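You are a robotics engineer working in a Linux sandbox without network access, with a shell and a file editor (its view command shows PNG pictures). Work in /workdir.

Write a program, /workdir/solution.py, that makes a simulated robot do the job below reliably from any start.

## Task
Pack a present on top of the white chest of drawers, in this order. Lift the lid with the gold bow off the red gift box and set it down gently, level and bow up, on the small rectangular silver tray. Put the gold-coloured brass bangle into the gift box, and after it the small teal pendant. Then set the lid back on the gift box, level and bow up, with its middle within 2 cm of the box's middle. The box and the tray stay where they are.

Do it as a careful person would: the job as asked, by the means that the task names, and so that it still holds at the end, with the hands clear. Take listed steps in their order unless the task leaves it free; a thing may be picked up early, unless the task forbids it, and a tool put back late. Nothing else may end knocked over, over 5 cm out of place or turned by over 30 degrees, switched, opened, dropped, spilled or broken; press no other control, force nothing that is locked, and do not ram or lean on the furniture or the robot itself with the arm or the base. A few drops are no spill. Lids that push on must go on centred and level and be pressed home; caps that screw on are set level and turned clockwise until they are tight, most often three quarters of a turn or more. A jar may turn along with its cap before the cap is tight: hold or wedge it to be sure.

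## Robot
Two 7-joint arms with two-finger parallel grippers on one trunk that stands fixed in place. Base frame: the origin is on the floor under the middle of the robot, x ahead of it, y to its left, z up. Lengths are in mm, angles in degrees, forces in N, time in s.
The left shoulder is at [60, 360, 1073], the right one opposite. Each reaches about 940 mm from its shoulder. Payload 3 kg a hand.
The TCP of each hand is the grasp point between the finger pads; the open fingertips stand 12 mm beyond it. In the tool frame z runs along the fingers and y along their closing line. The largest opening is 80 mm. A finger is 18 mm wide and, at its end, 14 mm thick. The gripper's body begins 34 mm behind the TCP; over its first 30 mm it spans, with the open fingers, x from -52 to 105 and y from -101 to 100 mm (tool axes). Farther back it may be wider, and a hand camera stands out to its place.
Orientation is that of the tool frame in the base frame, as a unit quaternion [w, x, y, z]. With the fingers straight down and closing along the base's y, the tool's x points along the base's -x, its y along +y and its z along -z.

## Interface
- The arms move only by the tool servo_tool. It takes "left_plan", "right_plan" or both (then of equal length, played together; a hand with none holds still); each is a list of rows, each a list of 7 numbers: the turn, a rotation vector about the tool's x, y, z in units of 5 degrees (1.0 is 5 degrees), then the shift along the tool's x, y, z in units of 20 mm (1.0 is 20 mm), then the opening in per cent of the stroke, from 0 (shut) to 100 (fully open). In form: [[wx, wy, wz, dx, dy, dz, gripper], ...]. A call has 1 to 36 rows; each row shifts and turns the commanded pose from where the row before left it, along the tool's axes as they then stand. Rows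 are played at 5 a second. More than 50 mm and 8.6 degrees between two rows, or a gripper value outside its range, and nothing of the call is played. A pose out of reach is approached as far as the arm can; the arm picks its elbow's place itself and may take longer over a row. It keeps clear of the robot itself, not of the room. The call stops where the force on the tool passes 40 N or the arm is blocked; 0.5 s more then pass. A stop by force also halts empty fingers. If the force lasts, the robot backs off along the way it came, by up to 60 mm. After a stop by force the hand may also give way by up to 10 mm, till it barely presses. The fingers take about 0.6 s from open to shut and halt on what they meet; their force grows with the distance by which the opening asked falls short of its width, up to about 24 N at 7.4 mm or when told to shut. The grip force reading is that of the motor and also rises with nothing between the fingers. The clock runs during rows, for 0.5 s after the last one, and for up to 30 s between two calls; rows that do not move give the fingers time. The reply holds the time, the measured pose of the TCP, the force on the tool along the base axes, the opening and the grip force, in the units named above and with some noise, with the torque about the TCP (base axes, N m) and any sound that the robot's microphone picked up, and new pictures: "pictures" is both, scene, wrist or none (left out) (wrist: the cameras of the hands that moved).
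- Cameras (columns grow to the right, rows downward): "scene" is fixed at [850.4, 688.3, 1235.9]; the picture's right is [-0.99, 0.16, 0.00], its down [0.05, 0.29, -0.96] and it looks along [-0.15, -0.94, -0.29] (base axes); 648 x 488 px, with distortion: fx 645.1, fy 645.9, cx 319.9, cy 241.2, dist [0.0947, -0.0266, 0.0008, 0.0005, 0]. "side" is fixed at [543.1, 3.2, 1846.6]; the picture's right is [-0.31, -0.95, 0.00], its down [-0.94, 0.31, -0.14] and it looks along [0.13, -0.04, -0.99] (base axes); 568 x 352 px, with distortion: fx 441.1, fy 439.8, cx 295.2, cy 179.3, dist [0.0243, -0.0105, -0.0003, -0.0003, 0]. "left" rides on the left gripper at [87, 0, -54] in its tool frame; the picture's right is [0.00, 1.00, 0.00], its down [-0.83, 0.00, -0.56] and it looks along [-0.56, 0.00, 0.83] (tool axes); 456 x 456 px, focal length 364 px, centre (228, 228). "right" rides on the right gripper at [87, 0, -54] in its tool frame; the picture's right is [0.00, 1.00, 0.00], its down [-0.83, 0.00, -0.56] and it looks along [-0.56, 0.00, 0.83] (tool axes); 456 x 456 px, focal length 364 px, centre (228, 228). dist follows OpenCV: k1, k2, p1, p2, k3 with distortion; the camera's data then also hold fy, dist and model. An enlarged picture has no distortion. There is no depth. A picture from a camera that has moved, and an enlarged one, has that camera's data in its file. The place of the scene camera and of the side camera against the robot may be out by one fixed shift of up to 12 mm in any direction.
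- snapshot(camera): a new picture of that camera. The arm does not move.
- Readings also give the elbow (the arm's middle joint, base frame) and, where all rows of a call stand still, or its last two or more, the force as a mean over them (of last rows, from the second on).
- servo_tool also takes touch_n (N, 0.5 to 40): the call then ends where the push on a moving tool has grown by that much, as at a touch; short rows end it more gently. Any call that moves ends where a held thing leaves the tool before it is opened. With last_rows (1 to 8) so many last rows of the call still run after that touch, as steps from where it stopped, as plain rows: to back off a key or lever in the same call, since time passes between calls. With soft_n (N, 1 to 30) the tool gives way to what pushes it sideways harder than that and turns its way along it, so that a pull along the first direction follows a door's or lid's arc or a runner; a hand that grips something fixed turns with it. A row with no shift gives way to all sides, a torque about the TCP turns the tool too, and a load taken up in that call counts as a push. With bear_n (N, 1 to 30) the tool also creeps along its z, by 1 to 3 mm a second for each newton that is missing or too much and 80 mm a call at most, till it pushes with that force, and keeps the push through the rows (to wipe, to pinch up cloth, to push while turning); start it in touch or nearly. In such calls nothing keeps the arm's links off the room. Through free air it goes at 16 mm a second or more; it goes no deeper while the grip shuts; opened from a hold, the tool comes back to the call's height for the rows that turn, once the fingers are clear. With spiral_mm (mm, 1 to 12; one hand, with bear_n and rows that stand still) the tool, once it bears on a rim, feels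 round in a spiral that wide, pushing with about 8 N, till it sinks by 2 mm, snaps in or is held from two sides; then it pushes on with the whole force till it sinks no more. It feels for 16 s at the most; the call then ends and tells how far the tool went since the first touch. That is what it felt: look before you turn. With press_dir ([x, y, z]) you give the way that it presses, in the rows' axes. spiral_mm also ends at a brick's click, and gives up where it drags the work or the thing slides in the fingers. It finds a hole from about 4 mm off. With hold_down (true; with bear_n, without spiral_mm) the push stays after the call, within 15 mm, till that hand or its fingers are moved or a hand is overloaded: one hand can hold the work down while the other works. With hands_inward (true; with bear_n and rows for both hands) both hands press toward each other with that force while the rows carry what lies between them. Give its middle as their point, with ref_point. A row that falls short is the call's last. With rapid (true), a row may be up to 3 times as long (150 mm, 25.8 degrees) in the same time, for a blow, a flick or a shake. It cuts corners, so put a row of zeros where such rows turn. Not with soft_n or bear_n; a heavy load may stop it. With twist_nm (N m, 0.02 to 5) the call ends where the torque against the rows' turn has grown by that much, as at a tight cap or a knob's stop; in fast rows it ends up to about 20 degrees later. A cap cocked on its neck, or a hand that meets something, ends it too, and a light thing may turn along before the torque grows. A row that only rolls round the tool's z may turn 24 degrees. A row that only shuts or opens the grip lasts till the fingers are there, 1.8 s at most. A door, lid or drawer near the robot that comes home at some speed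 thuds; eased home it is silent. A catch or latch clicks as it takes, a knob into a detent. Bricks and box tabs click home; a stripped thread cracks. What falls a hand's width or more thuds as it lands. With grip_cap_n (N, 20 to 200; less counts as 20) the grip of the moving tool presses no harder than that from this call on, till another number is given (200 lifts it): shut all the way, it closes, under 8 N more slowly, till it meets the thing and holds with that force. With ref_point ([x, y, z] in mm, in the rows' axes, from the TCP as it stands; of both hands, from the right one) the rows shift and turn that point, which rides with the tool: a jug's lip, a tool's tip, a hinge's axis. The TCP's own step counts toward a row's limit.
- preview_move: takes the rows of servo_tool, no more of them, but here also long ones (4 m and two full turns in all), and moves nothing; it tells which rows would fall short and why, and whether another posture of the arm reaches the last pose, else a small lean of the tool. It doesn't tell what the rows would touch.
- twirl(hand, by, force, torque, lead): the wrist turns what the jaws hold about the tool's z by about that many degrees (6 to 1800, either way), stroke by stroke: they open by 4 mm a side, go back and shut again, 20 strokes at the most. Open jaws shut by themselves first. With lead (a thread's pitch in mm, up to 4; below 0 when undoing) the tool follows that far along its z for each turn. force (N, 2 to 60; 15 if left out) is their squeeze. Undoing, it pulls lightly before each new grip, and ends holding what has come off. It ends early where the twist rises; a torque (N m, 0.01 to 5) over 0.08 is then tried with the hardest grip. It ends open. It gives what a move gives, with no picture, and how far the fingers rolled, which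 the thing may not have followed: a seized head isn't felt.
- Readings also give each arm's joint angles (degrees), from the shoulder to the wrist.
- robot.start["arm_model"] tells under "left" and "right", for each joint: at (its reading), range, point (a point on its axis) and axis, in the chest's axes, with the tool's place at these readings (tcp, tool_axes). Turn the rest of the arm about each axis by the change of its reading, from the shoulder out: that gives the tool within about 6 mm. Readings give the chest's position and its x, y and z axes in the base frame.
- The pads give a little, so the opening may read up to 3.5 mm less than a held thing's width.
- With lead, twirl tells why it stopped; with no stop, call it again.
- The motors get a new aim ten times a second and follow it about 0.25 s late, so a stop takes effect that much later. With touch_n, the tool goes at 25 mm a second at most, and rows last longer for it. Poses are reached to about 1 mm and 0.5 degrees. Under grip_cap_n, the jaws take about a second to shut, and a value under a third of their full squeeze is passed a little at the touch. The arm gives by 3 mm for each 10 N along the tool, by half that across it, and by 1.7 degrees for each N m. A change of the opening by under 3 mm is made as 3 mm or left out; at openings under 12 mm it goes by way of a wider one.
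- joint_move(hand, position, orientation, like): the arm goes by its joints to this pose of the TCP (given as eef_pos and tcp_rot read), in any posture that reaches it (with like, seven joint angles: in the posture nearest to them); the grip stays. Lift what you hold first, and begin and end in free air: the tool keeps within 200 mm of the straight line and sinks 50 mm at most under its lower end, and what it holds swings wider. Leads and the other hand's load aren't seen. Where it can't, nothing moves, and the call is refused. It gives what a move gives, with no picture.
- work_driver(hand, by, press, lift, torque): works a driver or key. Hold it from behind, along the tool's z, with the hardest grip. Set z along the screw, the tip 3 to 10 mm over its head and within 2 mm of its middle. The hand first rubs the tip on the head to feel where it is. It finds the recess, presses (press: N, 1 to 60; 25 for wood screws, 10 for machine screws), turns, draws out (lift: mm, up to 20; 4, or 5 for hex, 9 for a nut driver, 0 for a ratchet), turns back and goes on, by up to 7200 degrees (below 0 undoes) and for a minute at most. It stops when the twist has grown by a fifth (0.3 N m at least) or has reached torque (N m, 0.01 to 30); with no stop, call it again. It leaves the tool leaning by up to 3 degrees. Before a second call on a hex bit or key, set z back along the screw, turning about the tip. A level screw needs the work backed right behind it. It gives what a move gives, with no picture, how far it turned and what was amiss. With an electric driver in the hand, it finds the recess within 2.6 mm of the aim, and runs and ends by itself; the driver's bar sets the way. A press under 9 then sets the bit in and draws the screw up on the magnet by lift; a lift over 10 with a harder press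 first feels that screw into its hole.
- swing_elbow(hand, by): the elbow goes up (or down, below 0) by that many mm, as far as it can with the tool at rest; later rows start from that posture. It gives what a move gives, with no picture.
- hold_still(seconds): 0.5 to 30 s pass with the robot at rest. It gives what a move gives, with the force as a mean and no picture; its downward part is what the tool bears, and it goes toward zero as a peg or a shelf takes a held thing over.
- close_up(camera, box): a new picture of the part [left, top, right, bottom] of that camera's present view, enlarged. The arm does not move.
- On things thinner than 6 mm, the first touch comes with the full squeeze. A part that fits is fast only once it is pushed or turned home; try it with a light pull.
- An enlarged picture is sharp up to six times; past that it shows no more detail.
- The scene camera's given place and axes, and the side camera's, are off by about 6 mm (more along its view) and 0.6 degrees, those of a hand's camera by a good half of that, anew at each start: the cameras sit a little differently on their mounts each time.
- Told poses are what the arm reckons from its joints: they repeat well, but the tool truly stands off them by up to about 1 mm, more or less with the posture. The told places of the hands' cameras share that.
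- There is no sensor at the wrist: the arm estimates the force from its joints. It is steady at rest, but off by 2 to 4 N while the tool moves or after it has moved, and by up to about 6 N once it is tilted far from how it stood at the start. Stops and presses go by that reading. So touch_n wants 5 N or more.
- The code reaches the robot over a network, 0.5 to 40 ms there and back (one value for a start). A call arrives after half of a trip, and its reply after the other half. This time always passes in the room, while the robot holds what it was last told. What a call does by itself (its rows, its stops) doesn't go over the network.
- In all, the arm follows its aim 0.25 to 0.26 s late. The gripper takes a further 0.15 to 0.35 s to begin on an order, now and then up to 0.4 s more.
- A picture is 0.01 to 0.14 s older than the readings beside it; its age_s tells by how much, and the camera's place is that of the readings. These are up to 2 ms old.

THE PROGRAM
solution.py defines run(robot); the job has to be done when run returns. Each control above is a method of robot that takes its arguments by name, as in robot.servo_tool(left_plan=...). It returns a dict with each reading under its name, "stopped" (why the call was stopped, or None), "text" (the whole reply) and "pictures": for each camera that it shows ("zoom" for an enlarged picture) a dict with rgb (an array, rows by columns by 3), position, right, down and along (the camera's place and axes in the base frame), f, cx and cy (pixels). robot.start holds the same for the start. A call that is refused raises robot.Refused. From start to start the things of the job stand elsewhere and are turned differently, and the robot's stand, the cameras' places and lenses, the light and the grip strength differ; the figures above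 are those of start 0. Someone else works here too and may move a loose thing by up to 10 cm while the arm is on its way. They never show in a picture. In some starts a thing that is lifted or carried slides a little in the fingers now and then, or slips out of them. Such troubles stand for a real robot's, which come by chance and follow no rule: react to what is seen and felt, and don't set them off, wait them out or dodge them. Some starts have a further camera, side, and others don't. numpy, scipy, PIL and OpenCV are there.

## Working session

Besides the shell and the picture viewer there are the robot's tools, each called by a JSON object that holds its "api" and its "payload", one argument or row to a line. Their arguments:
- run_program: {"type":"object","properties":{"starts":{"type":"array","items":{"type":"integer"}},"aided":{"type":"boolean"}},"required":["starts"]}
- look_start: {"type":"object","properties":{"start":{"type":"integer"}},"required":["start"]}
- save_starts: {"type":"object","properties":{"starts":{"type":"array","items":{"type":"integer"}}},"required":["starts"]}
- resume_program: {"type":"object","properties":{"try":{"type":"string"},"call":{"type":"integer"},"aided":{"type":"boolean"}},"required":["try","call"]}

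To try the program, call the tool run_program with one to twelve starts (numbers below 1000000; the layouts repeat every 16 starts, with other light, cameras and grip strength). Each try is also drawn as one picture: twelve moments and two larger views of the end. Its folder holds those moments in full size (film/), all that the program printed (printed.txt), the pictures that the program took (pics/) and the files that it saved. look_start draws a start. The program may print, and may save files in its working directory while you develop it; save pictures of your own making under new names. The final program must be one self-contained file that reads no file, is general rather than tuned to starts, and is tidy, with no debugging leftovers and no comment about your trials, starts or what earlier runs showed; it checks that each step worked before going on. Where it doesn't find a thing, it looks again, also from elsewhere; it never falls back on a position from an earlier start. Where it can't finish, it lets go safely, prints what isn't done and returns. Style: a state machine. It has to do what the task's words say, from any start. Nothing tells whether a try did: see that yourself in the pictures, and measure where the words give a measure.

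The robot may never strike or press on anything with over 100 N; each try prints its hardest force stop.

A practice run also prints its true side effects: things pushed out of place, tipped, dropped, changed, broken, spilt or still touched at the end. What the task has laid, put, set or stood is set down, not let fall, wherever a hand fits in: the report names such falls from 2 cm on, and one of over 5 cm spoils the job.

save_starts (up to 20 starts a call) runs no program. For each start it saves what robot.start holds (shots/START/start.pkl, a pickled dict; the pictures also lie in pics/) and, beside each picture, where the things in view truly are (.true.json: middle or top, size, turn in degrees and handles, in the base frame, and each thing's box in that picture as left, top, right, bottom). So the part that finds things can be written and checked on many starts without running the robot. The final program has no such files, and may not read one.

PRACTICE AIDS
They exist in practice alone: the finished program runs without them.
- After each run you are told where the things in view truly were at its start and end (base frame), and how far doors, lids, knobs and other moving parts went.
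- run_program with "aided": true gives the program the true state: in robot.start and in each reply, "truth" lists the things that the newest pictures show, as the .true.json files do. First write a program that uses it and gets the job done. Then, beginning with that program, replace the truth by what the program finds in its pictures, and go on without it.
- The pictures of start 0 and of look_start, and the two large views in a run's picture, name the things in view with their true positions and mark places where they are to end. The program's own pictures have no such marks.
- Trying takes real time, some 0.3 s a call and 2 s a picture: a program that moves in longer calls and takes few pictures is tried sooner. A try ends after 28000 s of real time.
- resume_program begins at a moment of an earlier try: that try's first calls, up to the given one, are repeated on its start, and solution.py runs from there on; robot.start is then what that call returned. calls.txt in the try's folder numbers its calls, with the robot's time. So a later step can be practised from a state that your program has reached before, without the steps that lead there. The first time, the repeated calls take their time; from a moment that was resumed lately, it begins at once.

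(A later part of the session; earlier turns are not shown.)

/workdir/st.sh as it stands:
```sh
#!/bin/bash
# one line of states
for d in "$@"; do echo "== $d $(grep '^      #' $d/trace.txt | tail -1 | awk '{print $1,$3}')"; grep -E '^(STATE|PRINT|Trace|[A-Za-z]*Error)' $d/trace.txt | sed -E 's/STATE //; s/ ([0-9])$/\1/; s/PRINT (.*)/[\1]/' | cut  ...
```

{"api": "run_program", "payload": {
  "starts": [121,122,123,124,125,126,127,128,129,130,131,132]
}}

```text
start 121: the program ran to its end; ended at 303 s after 186 calls; force stops 0; side effects: none; picture: runs/024_start121/film.png
truly, at the start (base frame, mm): box lid middle [749.0, 31.0, 892.0], turned 180.0 degrees; silver tray top [664.0, 163.0, 864.0], turned 8.0 degrees; brass bangle middle [931.0, -103.0, 868.0], turned -39.0 degrees; gift box middle [749.0, 31.0, 876.0], turned 180.0 degrees; teal resin pendant middle [616.0, 40.0, 863.0], turned 103.0 degrees; rubber stamp middle [620.0, -194.0, 899.0], turned -90.0 degrees; ink pad middle [670.0, -314.0, 868.0], turned -90.0 degrees; kitchen scale tare button middle [584.0, 275.0, 879.0], slid to -0.0 (shut 0.0, open 2.0); middle left small parts cabinet drawer middle [915.0, 145.0, 1257.0], slid to 0.0 (shut 0.0, open 125.0); bottom left small parts cabinet drawer middle [915.0, 145.0, 1160.0], slid to 0.0 (shut 0.0, open 125.0); kitchen scale middle [670.0, 330.0, 869.0], turned -90.0 degrees; bottom right small parts cabinet drawer middle [915.0, -146.0, 1160.0], slid to 0.0 (shut 0.0, open 125.0); silver display tray middle [664.0, 163.0, 864.0], turned 8.0 degrees; top left small parts cabinet drawer middle [915.0, 145.0, 1354.0], slid to 0.0 (shut 0.0, open 125.0); middle right small parts cabinet drawer middle [915.0, -146.0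, 1257.0], slid to 0.0 (shut 0.0, open 125.0); pencil middle [883.0, -374.0, 949.0], turned -29.0 degrees
truly, at the end (base frame, mm): box lid middle [747.0, 29.0, 892.0], turned -179.0 degrees; silver tray top [664.0, 163.0, 864.0], turned 8.0 degrees; brass bangle middle [750.0, 30.0, 872.0], turned -47.0 degrees; gift box middle [748.0, 29.0, 876.0], turned -179.0 degrees; teal resin pendant middle [744.0, 32.0, 867.0], turned 74.0 degrees; kitchen scale middle [670.0, 330.0, 869.0], turned -90.0 degrees; kitchen scale tare button middle [584.0, 275.0, 879.0], slid to -0.0 (shut 0.0, open 2.0); ink pad middle [670.0, -314.0, 868.0], turned -90.0 degrees; rubber stamp middle [620.0, -194.0, 899.0], turned -90.0 degrees; silver display tray middle [664.0, 163.0, 864.0], turned 8.0 degrees; pen pot middle [910.0, -390.0, 909.0], turned -90.0 degrees
truly, parts that move: kitchen scale tare button slides from 0 (shut) to 2 (open) mm: -0 at the start, -0 to -0 on the way, -0 at the end; middle left small parts cabinet drawer slides from 0 (shut) to 125 (open) mm: 0 at the start, 0 to 0 on the way, 0 at the end; bottom left small parts cabinet drawer slides from 0 (shut) to 125 (open) mm: 0 at the start, 0 to 0 on the way, 0 at the end; bottom right small parts cabinet drawer slides from 0 (shut) to 125 (open) mm: 0 at the start, 0 to 0 on the way, 0 at the end; top left small parts cabinet drawer slides from 0 (shut) to 125 (open) mm: 0 at the start, 0 to 0 on the way, 0 at the end; middle right small parts cabinet drawer slides from 0 (shut) to 125 (open) mm: 0 at the start, 0 to 0 on the way, 0 at the end; bottom third small parts cabinet drawer slides from 0 (shut) to 125 (open) mm: 0 at the start, 0 to 0 on the way, 0 at the end; middle second small parts cabinet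 drawer slides from 0 (shut) to 125 (open) mm: 0 at the start, 0 to 0 on the way, 0 at the end
Setback: the lid stopped short of its seat
Setback: the lid stopped short of its seat
The lid has slid in the fingers
The present is packed.

start 122: the program ran to its end; ended at 204 s after 125 calls; force stops 0; side effects: none; picture: runs/024_start122/film.png
truly, at the start (base frame, mm): box lid middle [868.0, -75.0, 892.0], turned -180.0 degrees; silver tray top [798.0, 132.0, 864.0], turned 179.0 degrees; brass bangle middle [634.0, -285.0, 868.0], turned 151.0 degrees; gift box middle [868.0, -75.0, 876.0], turned -180.0 degrees; teal resin pendant middle [694.0, 39.0, 863.0], turned 146.0 degrees; rubber stamp middle [739.0, -300.0, 899.0], turned -90.0 degrees; kitchen scale tare button middle [634.0, 225.0, 879.0], slid to -0.0 (shut 0.0, open 2.0); ink pad middle [789.0, -420.0, 868.0], turned -90.0 degrees; kitchen scale middle [720.0, 280.0, 869.0], turned -90.0 degrees; silver display tray middle [798.0, 132.0, 864.0], turned 179.0 degrees; bottom right small parts cabinet drawer middle [965.0, -196.0, 1160.0], slid to 0.0 (shut 0.0, open 125.0); pencil middle [933.0, -424.0, 949.0], turned -29.0 degrees; middle right small parts cabinet drawer middle [965.0, -196.0, 1257.0], slid to 0.0 (shut 0.0, open 125.0); bottom left small parts cabinet drawer middle [965.0, 96.0, 1160.0], slid to 0.0 (shut 0.0, open 125.0)
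truly, at the end (base frame, mm): box lid middle [867.0, -77.0, 892.0], turned -180.0 degrees; silver tray top [798.0, 132.0, 864.0], turned 179.0 degrees; brass bangle middle [869.0, -77.0, 872.0], turned 166.0 degrees; gift box middle [868.0, -77.0, 876.0], turned 180.0 degrees; teal resin pendant middle [865.0, -79.0, 867.0], turned 126.0 degrees; rubber stamp middle [739.0, -300.0, 899.0], turned -90.0 degrees; ink pad middle [789.0, -420.0, 868.0], turned -90.0 degrees; kitchen scale tare button middle [634.0, 225.0, 879.0], slid to -0.0 (shut 0.0, open 2.0); kitchen scale middle [720.0, 280.0, 869.0], turned -90.0 degrees; pencil middle [933.0, -424.0, 949.0], turned -29.0 degrees; pen middle [936.0, -455.0, 935.0], turned 29.0 degrees
truly, parts that move: kitchen scale tare button slides from 0 (shut) to 2 (open) mm: -0 at the start, -0 to -0 on the way, -0 at the end; bottom right small parts cabinet drawer slides from 0 (shut) to 125 (open) mm: 0 at the start, 0 to 0 on the way, 0 at the end; middle right small parts cabinet drawer slides from 0 (shut) to 125 (open) mm: 0 at the start, 0 to 0 on the way, 0 at the end; bottom left small parts cabinet drawer slides from 0 (shut) to 125 (open) mm: 0 at the start, 0 to 0 on the way, 0 at the end; middle left small parts cabinet drawer slides from 0 (shut) to 125 (open) mm: 0 at the start, 0 to 0 on the way, 0 at the end; bottom third small parts cabinet drawer slides from 0 (shut) to 125 (open) mm: 0 at the start, 0 to 0 on the way, 0 at the end; top right small parts cabinet drawer slides from 0 (shut) to 125 (open) mm: 0 at the start, 0 to 0 on the way, 0 at the end; middle third small parts cabinet drawer slides from 0 (shut) to 125 (open) mm: 0 at the start, 0 to 0 on the way, 0 at the end
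The present is packed.

start 123: the program ran to its end; ended at 219 s after 133 calls; force stops 0; side effects: none; picture: runs/024_start123/film.png
truly, at the start (base frame, mm): box lid middle [799.0, -23.0, 892.0], turned 180.0 degrees; silver tray top [873.0, 98.0, 864.0], turned -171.0 degrees; brass bangle middle [890.0, -223.0, 868.0], turned 72.0 degrees; gift box middle [799.0, -23.0, 876.0], turned 180.0 degrees; teal resin pendant middle [662.0, 37.0, 863.0], turned 101.0 degrees; kitchen scale tare button middle [634.0, 225.0, 879.0], slid to -0.0 (shut 0.0, open 2.0); kitchen scale middle [720.0, 280.0, 869.0], turned -90.0 degrees; rubber stamp middle [670.0, -248.0, 899.0], turned -90.0 degrees; copper jump ring middle [921.0, -90.0, 1230.0], turned 180.0 degrees; bottom right small parts cabinet drawer middle [965.0, -196.0, 1160.0], slid to 0.0 (shut 0.0, open 125.0); middle right small parts cabinet drawer middle [965.0, -196.0, 1257.0], slid to 0.0 (shut 0.0, open 125.0); ink pad middle [720.0, -368.0, 868.0], turned -90.0 degrees; bottom third small parts cabinet drawer middle [965.0, -99.0, 1160.0], slid to 0.0 (shut 0.0, open 125.0); middle third small parts cabinet drawer middle [965.0, -99.0, 1257.0], slid to 0.0 (shut 0.0, open 125.0); silver hook clasp middle [927.0, 102.0, 1230.0], turned -100.0 degrees; top third small parts cabinet drawer middle [965.0, -99.0, 1354.0], slid to 0.0 (shut 0.0, open 125.0)
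truly, at the end (base frame, mm): box lid middle [800.0, -25.0, 892.0], turned -178.0 degrees; silver tray top [873.0, 98.0, 864.0], turned -171.0 degrees; brass bangle middle [800.0, -24.0, 872.0], turned 87.0 degrees; gift box middle [800.0, -25.0, 876.0], turned -178.0 degrees; teal resin pendant middle [795.0, -25.0, 867.0], turned 96.0 degrees; ink pad middle [720.0, -368.0, 868.0], turned -90.0 degrees; rubber stamp middle [670.0, -248.0, 899.0], turned -90.0 degrees; kitchen scale middle [720.0, 280.0, 869.0], turned -90.0 degrees; pencil middle [933.0, -424.0, 949.0], turned -29.0 degrees; pen middle [936.0, -455.0, 935.0], turned 29.0 degrees
truly, parts that move: kitchen scale tare button slides from 0 (shut) to 2 (open) mm: -0 at the start, -0 to -0 on the way, -0 at the end; bottom right small parts cabinet drawer slides from 0 (shut) to 125 (open) mm: 0 at the start, 0 to 0 on the way, 0 at the end; middle right small parts cabinet drawer slides from 0 (shut) to 125 (open) mm: 0 at the start, 0 to 0 on the way, 0 at the end; bottom third small parts cabinet drawer slides from 0 (shut) to 125 (open) mm: 0 at the start, 0 to 0 on the way, 0 at the end; middle third small parts cabinet drawer slides from 0 (shut) to 125 (open) mm: 0 at the start, 0 to 0 on the way, 0 at the end; top third small parts cabinet drawer slides from 0 (shut) to 125 (open) mm: 0 at the start, 0 to 0 on the way, 0 at the end; bottom second small parts cabinet drawer slides from 0 (shut) to 125 (open) mm: 0 at the start, 0 to 0 on the way, 0 at the end; middle left small parts cabinet drawer slides from 0 (shut) to 125 (open) mm: 0 at the start, 0 to 0 on the way, 0 at the end
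The present is packed.

start 124: the program ran to its end; ended at 274 s after 165 calls; force stops 0; side effects: none; picture: runs/024_start124/film.png
truly, at the start (base frame, mm): box lid middle [820.0, -25.0, 892.0], turned 180.0 degrees; silver tray top [730.0, 165.0, 864.0], turned 177.0 degrees; brass bangle middle [588.0, -105.0, 868.0], turned -130.0 degrees; gift box middle [820.0, -25.0, 876.0], turned 180.0 degrees; teal resin pendant middle [940.0, -170.0, 863.0], turned 34.0 degrees; kitchen scale tare button middle [584.0, 275.0, 879.0], slid to -0.0 (shut 0.0, open 2.0); silver display tray middle [730.0, 165.0, 864.0], turned 177.0 degrees; kitchen scale middle [670.0, 330.0, 869.0], turned -90.0 degrees; rubber stamp middle [691.0, -250.0, 899.0], turned -90.0 degrees; middle right small parts cabinet drawer middle [915.0, -146.0, 1257.0], slid to 0.0 (shut 0.0, open 125.0); bottom right small parts cabinet drawer middle [915.0, -146.0, 1160.0], slid to 0.0 (shut 0.0, open 125.0); silver hook clasp middle [877.0, 152.0, 1230.0], turned -100.0 degrees; bottom left small parts cabinet drawer middle [915.0, 145.0, 1160.0], slid to 0.0 (shut 0.0, open 125.0); ink pad middle [741.0, -370.0, 868.0], turned -90.0 degrees; middle third small parts cabinet drawer middle [915.0, -49.0, 1257.0], slid to 0.0 (shut 0.0, open 125.0); bottom third small parts cabinet drawer middle [915.0, -49.0, 1160.0], slid to 0.0 (shut 0.0, open 125.0)
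truly, at the end (base frame, mm): box lid middle [819.0, -27.0, 892.0], turned -179.0 degrees; silver tray top [730.0, 165.0, 864.0], turned 177.0 degrees; brass bangle middle [821.0, -26.0, 872.0], turned -109.0 degrees; gift box middle [820.0, -27.0, 876.0], turned -179.0 degrees; teal resin pendant middle [818.0, -23.0, 867.0], turned 51.0 degrees; kitchen scale middle [670.0, 330.0, 869.0], turned -90.0 degrees; kitchen scale tare button middle [584.0, 275.0, 879.0], slid to -0.0 (shut 0.0, open 2.0); ink pad middle [741.0, -370.0, 868.0], turned -90.0 degrees; rubber stamp middle [691.0, -250.0, 899.0], turned -90.0 degrees; pencil middle [883.0, -374.0, 949.0], turned -29.0 degrees; pen middle [886.0, -405.0, 935.0], turned 29.0 degrees; pen middle [909.0, -418.0, 935.0], turned 91.0 degrees; marker pen middle [913.0, -373.0, 931.0], turned 17.0 degrees; pencil middle [938.0, -406.0, 949.0], turned 150.0 degrees; pen pot middle [910.0, -390.0, 909.0], turned -90.0 degrees; pen middle [935.0, -376.0, 935.0], turned -152.0 degrees
truly, parts that move: kitchen scale tare button slides from 0 (shut) to 2 (open) mm: -0 at the start, -0 to -0 on the way, -0 at the end; middle right small parts cabinet drawer slides from 0 (shut) to 125 (open) mm: 0 at the start, 0 to 0 on the way, 0 at the end; bottom right small parts cabinet drawer slides from 0 (shut) to 125 (open) mm: 0 at the start, 0 to 0 on the way, 0 at the end; bottom left small parts cabinet drawer slides from 0 (shut) to 125 (open) mm: 0 at the start, 0 to 0 on the way, 0 at the end; middle third small parts cabinet drawer slides from 0 (shut) to 125 (open) mm: 0 at the start, 0 to 0 on the way, 0 at the end; bottom third small parts cabinet drawer slides from 0 (shut) to 125 (open) mm: 0 at the start, 0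 to 0 on the way, 0 at the end; middle left small parts cabinet drawer slides from 0 (shut) to 125 (open) mm: 0 at the start, 0 to 0 on the way, 0 at the end; top left small parts cabinet drawer slides from 0 (shut) to 125 (open) mm: 0 at the start, 0 to 0 on the way, 0 at the end
The present is packed.

start 125: the program ran to its end; ended at 655 s after 364 calls; force stops 0; side effects: none; picture: runs/024_start125/film.png
truly, at the start (base frame, mm): box lid middle [792.0, -25.0, 892.0], turned 180.0 degrees; silver tray top [674.0, 54.0, 864.0], turned 82.0 degrees; brass bangle middle [752.0, -139.0, 868.0], turned 161.0 degrees; gift box middle [792.0, -25.0, 876.0], turned 180.0 degrees; teal resin pendant middle [615.0, -93.0, 863.0], turned 138.0 degrees; bottom right small parts cabinet drawer middle [915.0, -146.0, 1160.0], slid to 0.0 (shut 0.0, open 125.0); middle right small parts cabinet drawer middle [915.0, -146.0, 1257.0], slid to 0.0 (shut 0.0, open 125.0); rubber stamp middle [663.0, -250.0, 899.0], turned -90.0 degrees; kitchen scale tare button middle [584.0, 275.0, 879.0], slid to -0.0 (shut 0.0, open 2.0); top right small parts cabinet drawer middle [915.0, -146.0, 1354.0], slid to 0.0 (shut 0.0, open 125.0); ink pad middle [713.0, -370.0, 868.0], turned -90.0 degrees; bottom third small parts cabinet drawer middle [915.0, -49.0, 1160.0], slid to 0.0 (shut 0.0, open 125.0); middle third small parts cabinet drawer middle [915.0, -49.0, 1257.0], slid to 0.0 (shut 0.0, open 125.0); pencil middle [883.0, -374.0, 949.0], turned -29.0 degrees; kitchen scale middle [670.0, 330.0, 869.0], turned -90.0 degrees; top third small parts cabinet drawer middle [915.0, -49.0, 1354.0], slid to 0.0 (shut 0.0, open 125.0)
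truly, at the end (base frame, mm): box lid middle [677.0, 53.0, 895.0], turned -146.0 degrees; silver tray top [674.0, 54.0, 864.0], turned 82.0 degrees; brass bangle middle [771.0, -169.0, 884.0], turned -172.0 degrees; gift box middle [761.0, -101.0, 876.0], turned -178.0 degrees; teal resin pendant middle [615.0, -93.0, 863.0], turned 138.0 degrees; kitchen scale middle [670.0, 330.0, 869.0], turned -90.0 degrees; kitchen scale tare button middle [584.0, 275.0, 879.0], slid to -0.0 (shut 0.0, open 2.0); ink pad middle [713.0, -370.0, 868.0], turned -90.0 degrees; rubber stamp middle [663.0, -250.0, 899.0], turned -90.0 degrees; pencil middle [883.0, -374.0, 949.0], turned -29.0 degrees; pen middle [886.0, -405.0, 935.0], turned 29.0 degrees; pen middle [909.0, -418.0, 935.0], turned 91.0 degrees; marker pen middle [913.0, -373.0, 931.0], turned 17.0 degrees; pencil middle [938.0, -406.0, 949.0], turned 150.0 degrees; pen pot middle [910.0, -390.0, 909.0], turned -90.0 degrees; pen middle [935.0, -376.0, 935.0], turned -152.0 degrees
truly, parts that move: bottom right small parts cabinet drawer slides from 0 (shut) to 125 (open) mm: 0 at the start, 0 to 0 on the way, 0 at the end; middle right small parts cabinet drawer slides from 0 (shut) to 125 (open) mm: 0 at the start, 0 to 0 on the way, 0 at the end; kitchen scale tare button slides from 0 (shut) to 2 (open) mm: -0 at the start, -0 to -0 on the way, -0 at the end; top right small parts cabinet drawer slides from 0 (shut) to 125 (open) mm: 0 at the start, 0 to 0 on the way, 0 at the end; bottom third small parts cabinet drawer slides from 0 (shut) to 125 (open) mm: 0 at the start, 0 to 0 on the way, 0 at the end; middle third small parts cabinet drawer slides from 0 (shut) to 125 (open) mm: 0 at the start, 0 to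 0 on the way, 0 at the end; top third small parts cabinet drawer slides from 0 (shut) to 125 (open) mm: 0 at the start, 0 to 0 on the way, 0 at the end; bottom left small parts cabinet drawer slides from 0 (shut) to 125 (open) mm: 0 at the start, 0 to 0 on the way, 0 at the end
Setback: no clear way
Not done: the bangle into the box; the pendant into the box; the lid onto the box

start 126: the program ran to its end; ended at 195 s after 120 calls; force stops 0; side effects: none; picture: runs/024_start126/film.png
truly, at the start (base frame, mm): box lid middle [849.0, 13.0, 892.0], turned 180.0 degrees; silver tray top [756.0, 163.0, 864.0], turned 90.0 degrees; brass bangle middle [872.0, 118.0, 868.0], turned 1.0 degrees; gift box middle [849.0, 13.0, 876.0], turned 180.0 degrees; teal resin pendant middle [701.0, -43.0, 863.0], turned 17.0 degrees; kitchen scale tare button middle [684.0, 275.0, 879.0], slid to -0.0 (shut 0.0, open 2.0); rubber stamp middle [720.0, -212.0, 899.0], turned -90.0 degrees; silver display tray middle [756.0, 163.0, 864.0], turned 90.0 degrees; kitchen scale middle [770.0, 330.0, 869.0], turned -90.0 degrees; ink pad middle [770.0, -332.0, 868.0], turned -90.0 degrees
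truly, at the end (base frame, mm): box lid middle [851.0, 14.0, 892.0], turned -180.0 degrees; silver tray top [756.0, 163.0, 864.0], turned 90.0 degrees; brass bangle middle [855.0, 12.0, 872.0], turned -48.0 degrees; gift box middle [851.0, 14.0, 876.0], turned -179.0 degrees; teal resin pendant middle [852.0, 15.0, 867.0], turned 36.0 degrees; kitchen scale tare button middle [684.0, 275.0, 879.0], slid to -0.0 (shut 0.0, open 2.0); ink pad middle [770.0, -332.0, 868.0], turned -90.0 degrees; kitchen scale middle [770.0, 330.0, 869.0], turned -90.0 degrees; rubber stamp middle [720.0, -212.0, 899.0], turned -90.0 degrees
truly, parts that move: kitchen scale tare button slides from 0 (shut) to 2 (open) mm: -0 at the start, -0 to -0 on the way, -0 at the end; middle left small parts cabinet drawer slides from 0 (shut) to 125 (open) mm: 0 at the start, 0 to 0 on the way, 0 at the end; bottom left small parts cabinet drawer slides from 0 (shut) to 125 (open) mm: 0 at the start, 0 to 0 on the way, 0 at the end; top left small parts cabinet drawer slides from 0 (shut) to 125 (open) mm: 0 at the start, 0 to 0 on the way, 0 at the end; middle second small parts cabinet drawer slides from 0 (shut) to 125 (open) mm: 0 at the start, 0 to 0 on the way, 0 at the end; bottom second small parts cabinet drawer slides from 0 (shut) to 125 (open) mm: 0 at the start, 0 to 0 on the way, 0 at the end; middle third small parts cabinet drawer slides from 0 (shut) to 125 (open) mm: 0 at the start, 0 to 0 on the way, 0 at the end; bottom third small parts cabinet drawer slides from 0 (shut) to 125 (open) mm: 0 at the start, 0 to 0 on the way, 0 at the end
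The present is packed.

start 127: the program ran to its end; ended at 232 s after 139 calls; force stops 0; side effects: none; picture: runs/024_start127/film.png
truly, at the start (base frame, mm): box lid middle [848.0, -75.0, 892.0], turned 180.0 degrees; silver tray top [644.0, 58.0, 864.0], turned 56.0 degrees; brass bangle middle [954.0, -328.0, 868.0], turned 112.0 degrees; gift box middle [848.0, -75.0, 876.0], turned 180.0 degrees; teal resin pendant middle [631.0, -100.0, 863.0], turned 10.0 degrees; kitchen scale tare button middle [634.0, 225.0, 879.0], slid to -0.0 (shut 0.0, open 2.0); silver display tray middle [644.0, 58.0, 864.0], turned 56.0 degrees; rubber stamp middle [719.0, -300.0, 899.0], turned -90.0 degrees; kitchen scale middle [720.0, 280.0, 869.0], turned -90.0 degrees; ink pad middle [769.0, -420.0, 868.0], turned -90.0 degrees; bottom right small parts cabinet drawer middle [965.0, -196.0, 1160.0], slid to 0.0 (shut 0.0, open 125.0); middle right small parts cabinet drawer middle [965.0, -196.0, 1257.0], slid to 0.0 (shut 0.0, open 125.0); bottom left small parts cabinet drawer middle [965.0, 95.0, 1160.0], slid to 0.0 (shut 0.0, open 125.0); middle left small parts cabinet drawer middle [965.0, 95.0, 1257.0], slid to 0.0 (shut 0.0, open 125.0); pencil middle [933.0, -424.0, 949.0], turned -29.0 degrees; top right small parts cabinet drawer middle [965.0, -196.0, 1354.0], slid to 0.0 (shut 0.0, open 125.0)
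truly, at the end (base frame, mm): box lid middle [851.0, -65.0, 892.0], turned -177.0 degrees; silver tray top [644.0, 58.0, 864.0], turned 56.0 degrees; brass bangle middle [849.0, -63.0, 872.0], turned 128.0 degrees; gift box middle [851.0, -66.0, 876.0], turned -177.0 degrees; teal resin pendant middle [847.0, -62.0, 867.0], turned 68.0 degrees; rubber stamp middle [719.0, -300.0, 899.0], turned -90.0 degrees; ink pad middle [769.0, -420.0, 868.0], turned -90.0 degrees; kitchen scale tare button middle [634.0, 225.0, 879.0], slid to -0.0 (shut 0.0, open 2.0); kitchen scale middle [720.0, 280.0, 869.0], turned -90.0 degrees; pencil middle [933.0, -424.0, 949.0], turned -29.0 degrees; pen middle [936.0, -455.0, 935.0], turned 29.0 degrees
truly, parts that move: kitchen scale tare button slides from 0 (shut) to 2 (open) mm: -0 at the start, -0 to -0 on the way, -0 at the end; bottom right small parts cabinet drawer slides from 0 (shut) to 125 (open) mm: 0 at the start, 0 to 0 on the way, 0 at the end; middle right small parts cabinet drawer slides from 0 (shut) to 125 (open) mm: 0 at the start, 0 to 0 on the way, 0 at the end; bottom left small parts cabinet drawer slides from 0 (shut) to 125 (open) mm: 0 at the start, 0 to 0 on the way, 0 at the end; middle left small parts cabinet drawer slides from 0 (shut) to 125 (open) mm: 0 at the start, 0 to 0 on the way, 0 at the end; top right small parts cabinet drawer slides from 0 (shut) to 125 (open) mm: 0 at the start, 0 to 0 on the way, 0 at the end; bottom third small parts cabinet drawer slides from 0 (shut) to 125 (open) mm: 0 at the start, 0 to 0 on the way, 0 at the end; middle third small parts cabinet drawer slides from 0 (shut) to 125 (open) mm: 0 at the start, 0 to 0 on the way, 0 at the end
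Setback: the lid stopped short of its seat
The present is packed.

start 128: the program ran to its end; ended at 250 s after 150 calls; force stops 0; side effects: none; picture: runs/024_start128/film.png
truly, at the start (base frame, mm): box lid middle [832.0, -75.0, 892.0], turned -180.0 degrees; silver tray top [903.0, 53.0, 864.0], turned -2.0 degrees; brass bangle middle [630.0, -103.0, 868.0], turned 165.0 degrees; gift box middle [832.0, -75.0, 876.0], turned -180.0 degrees; teal resin pendant middle [905.0, -279.0, 863.0], turned 108.0 degrees; kitchen scale tare button middle [634.0, 225.0, 879.0], slid to -0.0 (shut 0.0, open 2.0); kitchen scale middle [720.0, 280.0, 869.0], turned -90.0 degrees; rubber stamp middle [704.0, -300.0, 899.0], turned -90.0 degrees; bottom left small parts cabinet drawer middle [965.0, 96.0, 1160.0], slid to 0.0 (shut 0.0, open 125.0); middle left small parts cabinet drawer middle [965.0, 96.0, 1257.0], slid to 0.0 (shut 0.0, open 125.0); bottom second small parts cabinet drawer middle [965.0, -1.0, 1160.0], slid to 0.0 (shut 0.0, open 125.0); ink pad middle [754.0, -420.0, 868.0], turned -90.0 degrees; middle second small parts cabinet drawer middle [965.0, -1.0, 1257.0], slid to 0.0 (shut 0.0, open 125.0); top left small parts cabinet drawer middle [965.0, 96.0, 1354.0], slid to 0.0 (shut 0.0, open 125.0)
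truly, at the end (base frame, mm): box lid middle [832.0, -77.0, 892.0], turned 175.0 degrees; silver tray top [903.0, 53.0, 864.0], turned -3.0 degrees; brass bangle middle [834.0, -75.0, 872.0], turned 167.0 degrees; gift box middle [832.0, -76.0, 876.0], turned 175.0 degrees; teal resin pendant middle [828.0, -77.0, 867.0], turned 114.0 degrees; rubber stamp middle [704.0, -300.0, 899.0], turned -90.0 degrees; ink pad middle [754.0, -420.0, 868.0], turned -90.0 degrees; kitchen scale tare button middle [634.0, 225.0, 879.0], slid to -0.0 (shut 0.0, open 2.0); kitchen scale middle [720.0, 280.0, 869.0], turned -90.0 degrees; pencil middle [933.0, -424.0, 949.0], turned -29.0 degrees; pen middle [936.0, -455.0, 935.0], turned 29.0 degrees
truly, parts that move: kitchen scale tare button slides from 0 (shut) to 2 (open) mm: -0 at the start, -0 to -0 on the way, -0 at the end; bottom left small parts cabinet drawer slides from 0 (shut) to 125 (open) mm: 0 at the start, 0 to 0 on the way, 0 at the end; middle left small parts cabinet drawer slides from 0 (shut) to 125 (open) mm: 0 at the start, 0 to 0 on the way, 0 at the end; bottom second small parts cabinet drawer slides from 0 (shut) to 125 (open) mm: 0 at the start, 0 to 0 on the way, 0 at the end; middle second small parts cabinet drawer slides from 0 (shut) to 125 (open) mm: 0 at the start, 0 to 0 on the way, 0 at the end; top left small parts cabinet drawer slides from 0 (shut) to 125 (open) mm: 0 at the start, 0 to 0 on the way, 0 at the end; bottom right small parts cabinet drawer slides from 0 (shut) to 125 (open) mm: 0 at the start, 0 to 0 on the way, 0 at the end; middle right small parts cabinet drawer slides from 0 (shut) to 125 (open) mm: 0 at the start, 0 to 0 on the way, 0 at the end
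Setback: stopped in row 4 (right hand): the held thing left the tool; the commanded pose is now the measured one
Lost the pendant
The present is packed.

start 129: the program ran to its end; ended at 358 s after 201 calls; force stops 0; side effects: none; picture: runs/024_start129/film.png
truly, at the start (base frame, mm): box lid middle [907.0, -75.0, 892.0], turned 180.0 degrees; silver tray top [644.0, 74.0, 864.0], turned -37.0 degrees; brass bangle middle [984.0, -263.0, 868.0], turned 80.0 degrees; gift box middle [907.0, -75.0, 876.0], turned 180.0 degrees; teal resin pendant middle [620.0, -223.0, 863.0], turned 162.0 degrees; silver display tray middle [644.0, 74.0, 864.0], turned -37.0 degrees; kitchen scale tare button middle [634.0, 225.0, 879.0], slid to -0.0 (shut 0.0, open 2.0); rubber stamp middle [779.0, -300.0, 899.0], turned -90.0 degrees; kitchen scale middle [720.0, 280.0, 869.0], turned -90.0 degrees; ink pad middle [829.0, -420.0, 868.0], turned -90.0 degrees; bottom right small parts cabinet drawer middle [965.0, -196.0, 1160.0], slid to 0.0 (shut 0.0, open 125.0); middle right small parts cabinet drawer middle [965.0, -196.0, 1257.0], slid to 0.0 (shut 0.0, open 125.0); pencil middle [933.0, -424.0, 949.0], turned -29.0 degrees; bottom left small parts cabinet drawer middle [965.0, 95.0, 1160.0], slid to 0.0 (shut 0.0, open 125.0); middle left small parts cabinet drawer middle [965.0, 95.0, 1257.0], slid to 0.0 (shut 0.0, open 125.0); bottom second small parts cabinet drawer middle [965.0, -2.0, 1160.0], slid to 0.0 (shut 0.0, open 125.0)
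truly, at the end (base frame, mm): box lid middle [906.0, -79.0, 892.0], turned -180.0 degrees; silver tray top [644.0, 74.0, 864.0], turned -37.0 degrees; brass bangle middle [909.0, -78.0, 872.0], turned 96.0 degrees; gift box middle [906.0, -79.0, 876.0], turned -180.0 degrees; teal resin pendant middle [911.0, -79.0, 867.0], turned -135.0 degrees; kitchen scale tare button middle [634.0, 225.0, 879.0], slid to -0.0 (shut 0.0, open 2.0); kitchen scale middle [720.0, 280.0, 869.0], turned -90.0 degrees; rubber stamp middle [779.0, -300.0, 899.0], turned -90.0 degrees; ink pad middle [829.0, -420.0, 868.0], turned -90.0 degrees; pencil middle [933.0, -424.0, 949.0], turned -29.0 degrees; pen middle [936.0, -455.0, 935.0], turned 29.0 degrees
truly, parts that move: kitchen scale tare button slides from 0 (shut) to 2 (open) mm: -0 at the start, -0 to -0 on the way, -0 at the end; bottom right small parts cabinet drawer slides from 0 (shut) to 125 (open) mm: 0 at the start, 0 to 0 on the way, 0 at the end; middle right small parts cabinet drawer slides from 0 (shut) to 125 (open) mm: 0 at the start, 0 to 0 on the way, 0 at the end; bottom left small parts cabinet drawer slides from 0 (shut) to 125 (open) mm: 0 at the start, 0 to 0 on the way, 0 at the end; middle left small parts cabinet drawer slides from 0 (shut) to 125 (open) mm: 0 at the start, 0 to 0 on the way, 0 at the end; bottom second small parts cabinet drawer slides from 0 (shut) to 125 (open) mm: 0 at the start, 0 to 0 on the way, 0 at the end; top right small parts cabinet drawer slides from 0 (shut) to 125 (open) mm: 0 at the start, 0 to 0 on the way, 0 at the end; bottom third small parts cabinet drawer slides from 0 (shut) to 125 (open) mm: 0 at the start, 0 to 0 on the way, 0 at the end
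No clear way to take the bangle
The present is packed.

start 130: the program ran to its end; ended at 233 s after 148 calls; force stops 0; side effects: none; picture: runs/024_start130/film.png
truly, at the start (base frame, mm): box lid middle [836.0, -25.0, 892.0], turned 180.0 degrees; silver tray top [683.0, 119.0, 864.0], turned -23.0 degrees; brass bangle middle [811.0, -250.0, 868.0], turned 14.0 degrees; gift box middle [836.0, -25.0, 876.0], turned 180.0 degrees; teal resin pendant middle [653.0, -174.0, 863.0], turned -12.0 degrees; silver hook clasp middle [877.0, 152.0, 1230.0], turned -100.0 degrees; silver display tray middle [683.0, 119.0, 864.0], turned -23.0 degrees; kitchen scale tare button middle [584.0, 275.0, 879.0], slid to -0.0 (shut 0.0, open 2.0); bottom left small parts cabinet drawer middle [915.0, 145.0, 1160.0], slid to 0.0 (shut 0.0, open 125.0); bottom second small parts cabinet drawer middle [915.0, 48.0, 1160.0], slid to 0.0 (shut 0.0, open 125.0); middle left small parts cabinet drawer middle [915.0, 145.0, 1257.0], slid to 0.0 (shut 0.0, open 125.0); middle second small parts cabinet drawer middle [915.0, 48.0, 1257.0], slid to 0.0 (shut 0.0, open 125.0); kitchen scale middle [670.0, 330.0, 869.0], turned -90.0 degrees; bottom third small parts cabinet drawer middle [915.0, -49.0, 1160.0], slid to 0.0 (shut 0.0, open 125.0); rubber stamp middle [707.0, -250.0, 899.0], turned -90.0 degrees; top left small parts cabinet drawer middle [915.0, 145.0, 1354.0], slid to 0.0 (shut 0.0, open 125.0)
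truly, at the end (base frame, mm): box lid middle [836.0, -26.0, 892.0], turned 180.0 degrees; silver tray top [683.0, 119.0, 864.0], turned -23.0 degrees; brass bangle middle [840.0, -24.0, 872.0], turned 44.0 degrees; gift box middle [836.0, -26.0, 876.0], turned 180.0 degrees; teal resin pendant middle [836.0, -21.0, 867.0], turned 49.0 degrees; kitchen scale middle [670.0, 330.0, 869.0], turned -90.0 degrees; kitchen scale tare button middle [584.0, 275.0, 879.0], slid to -0.0 (shut 0.0, open 2.0); ink pad middle [757.0, -370.0, 868.0], turned -90.0 degrees; rubber stamp middle [707.0, -250.0, 899.0], turned -90.0 degrees; pencil middle [883.0, -374.0, 949.0], turned -29.0 degrees; pen middle [886.0, -405.0, 935.0], turned 29.0 degrees; pen middle [909.0, -418.0, 935.0], turned 91.0 degrees; marker pen middle [913.0, -373.0, 931.0], turned 17.0 degrees; pencil middle [938.0, -406.0, 949.0], turned 150.0 degrees; pen pot middle [910.0, -390.0, 909.0], turned -90.0 degrees; pen middle [935.0, -376.0, 935.0], turned -152.0 degrees
truly, parts that move: kitchen scale tare button slides from 0 (shut) to 2 (open) mm: -0 at the start, -0 to -0 on the way, -0 at the end; bottom left small parts cabinet drawer slides from 0 (shut) to 125 (open) mm: 0 at the start, 0 to 0 on the way, 0 at the end; bottom second small parts cabinet drawer slides from 0 (shut) to 125 (open) mm: 0 at the start, 0 to 0 on the way, 0 at the end; middle left small parts cabinet drawer slides from 0 (shut) to 125 (open) mm: 0 at the start, 0 to 0 on the way, 0 at the end; middle second small parts cabinet drawer slides from 0 (shut) to 125 (open) mm: 0 at the start, 0 to 0 on the way, 0 at the end; bottom third small parts cabinet drawer slides from 0 (shut) to 125 (open) mm: 0 at the start, 0 to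 0 on the way, 0 at the end; top left small parts cabinet drawer slides from 0 (shut) to 125 (open) mm: 0 at the start, 0 to 0 on the way, 0 at the end; bottom right small parts cabinet drawer slides from 0 (shut) to 125 (open) mm: 0 at the start, 0 to 0 on the way, 0 at the end
Setback: stopped in row 12 (right hand): the held thing left the tool; the commanded pose is now the measured one
Lost the pendant
The present is packed.

start 131: the program ran to its end; ended at 313 s after 187 calls; force stops 0; side effects: none; picture: runs/024_start131/film.png
truly, at the start (base frame, mm): box lid middle [799.0, -73.0, 892.0], turned 180.0 degrees; silver tray top [749.0, 65.0, 864.0], turned -170.0 degrees; brass bangle middle [834.0, -181.0, 868.0], turned -166.0 degrees; gift box middle [799.0, -73.0, 876.0], turned 180.0 degrees; teal resin pendant middle [668.0, -106.0, 863.0], turned -39.0 degrees; kitchen scale tare button middle [634.0, 175.0, 879.0], slid to -0.0 (shut 0.0, open 2.0); rubber stamp middle [670.0, -298.0, 899.0], turned -90.0 degrees; kitchen scale middle [720.0, 230.0, 869.0], turned -90.0 degrees; ink pad middle [720.0, -418.0, 868.0], turned -90.0 degrees; silver display tray middle [749.0, 65.0, 864.0], turned -170.0 degrees
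truly, at the end (base frame, mm): box lid middle [862.0, -82.0, 892.0], turned -177.0 degrees; silver tray top [749.0, 65.0, 864.0], turned -170.0 degrees; brass bangle middle [866.0, -81.0, 872.0], turned -166.0 degrees; gift box middle [862.0, -83.0, 876.0], turned -177.0 degrees; teal resin pendant middle [867.0, -78.0, 867.0], turned -40.0 degrees; ink pad middle [720.0, -418.0, 868.0], turned -90.0 degrees; rubber stamp middle [670.0, -298.0, 899.0], turned -90.0 degrees; kitchen scale middle [720.0, 230.0, 869.0], turned -90.0 degrees; kitchen scale tare button middle [634.0, 175.0, 879.0], slid to -0.0 (shut 0.0, open 2.0); pencil middle [933.0, -474.0, 949.0], turned -29.0 degrees; pen middle [936.0, -505.0, 935.0], turned 29.0 degrees
truly, parts that move: kitchen scale tare button slides from 0 (shut) to 2 (open) mm: -0 at the start, -0 to -0 on the way, -0 at the end; bottom right small parts cabinet drawer slides from 0 (shut) to 125 (open) mm: 0 at the start, 0 to 0 on the way, 0 at the end; middle right small parts cabinet drawer slides from 0 (shut) to 125 (open) mm: 0 at the start, 0 to 0 on the way, 0 at the end; bottom third small parts cabinet drawer slides from 0 (shut) to 125 (open) mm: 0 at the start, 0 to 0 on the way, 0 at the end; middle third small parts cabinet drawer slides from 0 (shut) to 125 (open) mm: 0 at the start, 0 to 0 on the way, 0 at the end; top right small parts cabinet drawer slides from 0 (shut) to 125 (open) mm: 0 at the start, 0 to 0 on the way, 0 at the end; top third small parts cabinet drawer slides from 0 (shut) to 125 (open) mm: 0 at the start, 0 to 0 on the way, 0 at the end; middle left small parts cabinet drawer slides from 0 (shut) to 125 (open) mm: 0 at the start, 0 to 0 on the way, 0 at the end
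No clear way to take the lid
The present is packed.

start 132: the program ran to its end; ended at 211 s after 128 calls; force stops 0; side effects: none; picture: runs/024_start132/film.png
truly, at the start (base frame, mm): box lid middle [799.0, 13.0, 892.0], turned 180.0 degrees; silver tray top [669.0, 15.0, 864.0], turned 172.0 degrees; brass bangle middle [770.0, -165.0, 868.0], turned 148.0 degrees; gift box middle [799.0, 13.0, 876.0], turned 180.0 degrees; teal resin pendant middle [687.0, 123.0, 863.0], turned 5.0 degrees; rubber stamp middle [670.0, -212.0, 899.0], turned -90.0 degrees; kitchen scale tare button middle [634.0, 275.0, 879.0], slid to -0.0 (shut 0.0, open 2.0); ink pad middle [720.0, -332.0, 868.0], turned -90.0 degrees; silver display tray middle [669.0, 15.0, 864.0], turned 172.0 degrees; kitchen scale middle [720.0, 330.0, 869.0], turned -90.0 degrees; copper jump ring middle [921.0, -40.0, 1230.0], turned 180.0 degrees; bottom right small parts cabinet drawer middle [965.0, -146.0, 1160.0], slid to 0.0 (shut 0.0, open 125.0); copper jump ring middle [941.0, -58.0, 1230.0], turned 180.0 degrees; bottom third small parts cabinet drawer middle [965.0, -49.0, 1160.0], slid to 0.0 (shut 0.0, open 125.0); middle right small parts cabinet drawer middle [965.0, -146.0, 1257.0], slid to 0.0 (shut 0.0, open 125.0)
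truly, at the end (base frame, mm): box lid middle [799.0, 13.0, 892.0], turned -179.0 degrees; silver tray top [669.0, 15.0, 864.0], turned 172.0 degrees; brass bangle middle [800.0, 11.0, 872.0], turned 164.0 degrees; gift box middle [799.0, 13.0, 876.0], turned -179.0 degrees; teal resin pendant middle [796.0, 12.0, 867.0], turned 86.0 degrees; kitchen scale tare button middle [634.0, 275.0, 879.0], slid to -0.0 (shut 0.0, open 2.0); ink pad middle [720.0, -332.0, 868.0], turned -90.0 degrees; kitchen scale middle [720.0, 330.0, 869.0], turned -90.0 degrees; rubber stamp middle [670.0, -212.0, 899.0], turned -90.0 degrees; pencil middle [933.0, -374.0, 949.0], turned -29.0 degrees; pen middle [936.0, -405.0, 935.0], turned 29.0 degrees
truly, parts that move: kitchen scale tare button slides from 0 (shut) to 2 (open) mm: -0 at the start, -0 to -0 on the way, -0 at the end; bottom right small parts cabinet drawer slides from 0 (shut) to 125 (open) mm: 0 at the start, 0 to 0 on the way, 0 at the end; bottom third small parts cabinet drawer slides from 0 (shut) to 125 (open) mm: 0 at the start, 0 to 0 on the way, 0 at the end; middle right small parts cabinet drawer slides from 0 (shut) to 125 (open) mm: 0 at the start, 0 to 0 on the way, 0 at the end; bottom left small parts cabinet drawer slides from 0 (shut) to 125 (open) mm: 0 at the start, 0 to 0 on the way, 0 at the end; middle left small parts cabinet drawer slides from 0 (shut) to 125 (open) mm: 0 at the start, 0 to 0 on the way, 0 at the end; middle second small parts cabinet drawer slides from 0 (shut) to 125 (open) mm: 0 at the start, 0 to 0 on the way, 0 at the end; bottom second small parts cabinet drawer slides from 0 (shut) to 125 (open) mm: 0 at the start, 0 to 0 on the way, 0 at the end
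The present is packed.
```

```bash
cd /workdir && ./st.sh runs/024_start12[1579] runs/024_start131; grep -v "^      #" runs/024_start125/trace.txt | cut -c1-170 | sed -n 17,62p
```

```text
== runs/024_start121 #186 t=303
survey0 OK0 choose0 approach1 search1 OK1 OK2 choose2 approach3 grasp3 carry3 set_down3 [Setback: the lid stopped short of its seat] recover3 carry3 set_down3 [Setback: the lid stopped short of its seat] recover3 carry3 [The lid has slid in the fingers] set_aside3 survey3 OK3 choose3 finish3 [The present is packed.] 
== runs/024_start125 #364 t=656
survey0 OK0 choose0 approach1 grasp1 carry1 set_aside1 survey1 choose1 approach1 grasp1 carry1 set_aside1 survey1 choose1 approach1 grasp1 carry1 set_aside1 survey1 choose1 approach1 grasp1 carry1 set_aside1 survey1 choose1 approach1 grasp1 carry1 set_aside1 survey1 choose1 approach1 grasp1 carry1 set_aside1 survey1 choose1 approach1 grasp1 carry1 set_aside1 survey1 choose1 approach1 [Setback: no clear way] recover1 search1 choose1 approach1 grasp1 carry1 set_aside1 survey1 choose1 give_up1 [Not done: the bangle into the box; the pendant into the box; the lid onto the box] 
== runs/024_start127 #139 t=232
survey0 OK0 choose0 approach1 OK1 OK2 choose2 approach3 grasp3 carry3 set_down3 [Setback: the lid stopped short of its seat] recover3 carry3 set_down3 check3 choose3 finish3 [The present is packed.] 
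== runs/024_start129 #201 t=358
survey0 OK0 choose0 approach1 choose1 [No clear way to take the bangle] survey1 choose1 approach1 draw_nearer1 choose1 approach1 grasp1 carry1 set_aside1 survey1 OK1 OK2 OK3 choose3 finish3 [The present is packed.] 
== runs/024_start131 #187 t=313
survey0 OK0 choose0 approach1 grasp1 carry1 set_aside1 survey1 OK1 OK2 choose2 approach3 choose3 [No clear way to take the lid] survey3 OK3 choose3 finish3 [The present is packed.] 
STATE check 0
    locate lid -> [677.9, 54.1, 869.0] yaw 33.9 tilt 0.0   nfit 2 [677.9, 54.2, 868.2] yaw 33.9 tilt 0.4 0.78 1.00 | [677.9, 54.1, 868.3] yaw 33.9 tilt 0.0 0.78 1.00
STATE choose 0
    plan bangle right score 29 lean 15 head 15
STATE approach 1
    locate bangle -> [752.8, -138.7, 860.0] yaw 0.0 tilt 0.0   nfit 2 [752.8, -138.7, 859.9] yaw -3.0 tilt 0.8 0.84 1.00 | [752.8, -138.7, 859.8] yaw -4.7 tilt 0.0 0.85 1
    locate bangle -> [753.1, -138.8, 860.0] yaw 0.1 tilt 0.0   nfit 2 [752.9, -138.9, 859.2] yaw 3.4 tilt 0.5 0.97 0.70 | [753.1, -138.8, 859.4] yaw 3.4 tilt 0.0 0.95 0.7
STATE grasp 1
    still_held True held [-3.5 -0.3 19.7]   nfit 2 [752.5, -138.7, 878.4] yaw 0.9 tilt 0.9 0.95 0.57 | [752.5, -138.7, 878.4] yaw 0.8 tilt 0.9 0.96 0.56
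STATE carry 1
    still_held True held [-3.7 -0.1 19.9]   nfit 2 [712.5, -35.6, 907.3] yaw -7.2 tilt 0.4 0.90 0.57 | [712.5, -35.6, 907.4] yaw -7.0 tilt 0.4 0.90 0.57
    locate box -> None   nfit 26 [709.9, -13.7, 860.0] yaw 75.9 tilt 0.0 0.07 0.61 | [709.5, -13.9, 860.1] yaw 76.7 tilt 0.0 0.08 0.61
STATE set_aside 1
STATE survey 1
    locate box -> None   nfit 38 [646.7, -42.9, 859.9] yaw 73.4 tilt 0.0 0.05 1.00 | [646.7, -42.8, 859.9] yaw 73.3 tilt 0.0 0.05 1.00
    locate lid -> [677.7, 53.4, 869.0] yaw 34.1 tilt 0.0   nfit 2 [676.6, 54.9, 870.5] yaw 33.0 tilt 8.2 0.75 1.00 | [677.7, 53.4, 868.9] yaw 34.1 tilt 0.0 0.71 1.00
    locate bangle -> [753.9, -139.2, 889.0] yaw -0.1 tilt 0.9   nfit 12 [753.8, -139.2, 889.2] yaw -0.2 tilt 0.8 0.63 1.00 | [758.7, -132.9, 860.1] yaw -0.2 tilt 0.0 0.17
    locate pendant -> [619.4, -90.0, 860.0] yaw -133.7 tilt 0.0   nfit 8 [617.5, -97.3, 882.9] yaw 1.3 tilt 0.0 0.23 1.00 | [618.9, -90.1, 859.9] yaw -0.3 tilt 0.0 0.50 1
STATE choose 1
    plan bangle right score 25 lean 15 head 7
STATE approach 1
    locate bangle -> [753.0, -138.2, 891.4] yaw -0.1 tilt 1.2   nfit 2 [753.0, -138.2, 891.4] yaw -0.7 tilt 1.2 0.92 1.00 | [753.0, -138.2, 860.0] yaw -0.7 tilt 0.0 0.00 
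    locate bangle -> [753.3, -138.4, 891.2] yaw -0.1 tilt 1.1   nfit 2 [753.3, -138.4, 891.2] yaw 2.0 tilt 1.1 0.95 0.70 | [752.3, -138.0, 860.0] yaw -10.4 tilt 0.0 0.05 
STATE grasp 1
    still_held True held [-3.7 -0.2 18.9]   nfit 2 [752.2, -138.3, 910.3] yaw 1.4 tilt 1.5 0.97 0.55 | [752.2, -138.3, 910.3] yaw 1.6 tilt 1.5 0.97 0.55
STATE carry 1
    still_held True held [-3.6 -0.  18.8]   nfit 2 [713.3, -34.6, 907.7] yaw 1.2 tilt 0.5 0.94 0.55 | [713.3, -34.6, 907.7] yaw 1.1 tilt 0.5 0.93 0.55
    locate box -> None   nfit 26 [699.1, 68.2, 860.0] yaw 71.5 tilt 0.0 0.11 0.30 | [699.0, 68.1, 860.0] yaw 71.3 tilt 0.0 0.13 0.30
STATE set_aside 1
STATE survey 1
    locate box -> None   nfit 50 [762.2, -108.3, 860.0] yaw 93.6 tilt 0.0 0.39 1.00 | [762.2, -108.3, 860.0] yaw 93.7 tilt 0.0 0.39 1.00
    locate lid -> [678.8, 53.9, 869.0] yaw 34.0 tilt 0.0   nfit 2 [677.2, 54.9, 870.3] yaw 33.3 tilt 7.1 0.74 1.00 | [678.8, 53.9, 869.0] yaw 34.0 tilt 0.0 0.72 1.00
    locate bangle -> [754.9, -139.1, 889.5] yaw -0.1 tilt 1.2   nfit 12 [754.9, -139.1, 889.3] yaw -0.8 tilt 1.2 0.66 1.00 | [758.3, -132.3, 860.1] yaw 0.5 tilt 0.0 0.19 
    locate pendant -> [619.3, -89.7, 860.0] yaw -134.9 tilt 0.0   nfit 8 [625.0, -91.6, 886.1] yaw -0.5 tilt 0.0 0.21 1.00 | [619.5, -89.7, 859.9] yaw 0.2 tilt 0.0 0.50 1
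STATE choose 1
    plan bangle right score 25 lean 16 head -0
STATE approach 1
    locate bangle -> [753.5, -138.8, 891.4] yaw -0.2 tilt 1.1   nfit 2 [753.5, -138.8, 891.4] yaw 0.5 tilt 1.1 0.91 1.00 | [753.5, -138.8, 860.0] yaw 0.5 tilt 0.0 0.00 1.
    locate bangle -> [753.5, -138.7, 891.3] yaw -0.2 tilt 1.2   nfit 2 [753.5, -138.7, 891.3] yaw -2.4 tilt 1.2 0.91 0.70 | [756.3, -139.6, 860.0] yaw 2.1 tilt 0.0 0.03 0
STATE grasp 1
    still_held True held [-3.3 -0.2 19.1]   nfit 2 [753.3, -138.8, 910.7] yaw 0.5 tilt 1.4 0.97 0.57 | [753.3, -138.7, 910.7] yaw 1.3 tilt 1.4 0.97 0.57
STATE carry 1
    still_held True held [-3.1 -0.  19. ]   nfit 2 [713.0, -33.5, 908.1] yaw 8.8 tilt 0.4 0.95 0.57 | [713.0, -33.5, 908.1] yaw 8.7 tilt 0.5 0.95 0.57
    locate box -> None   nfit 26 [730.2, 77.3, 860.0] yaw 80.4 tilt 0.0 0.00 0.17 | [732.1, 76.6, 860.0] yaw 80.6 tilt 0.0 0.00 0.18
STATE set_aside 1
STATE survey 1
```

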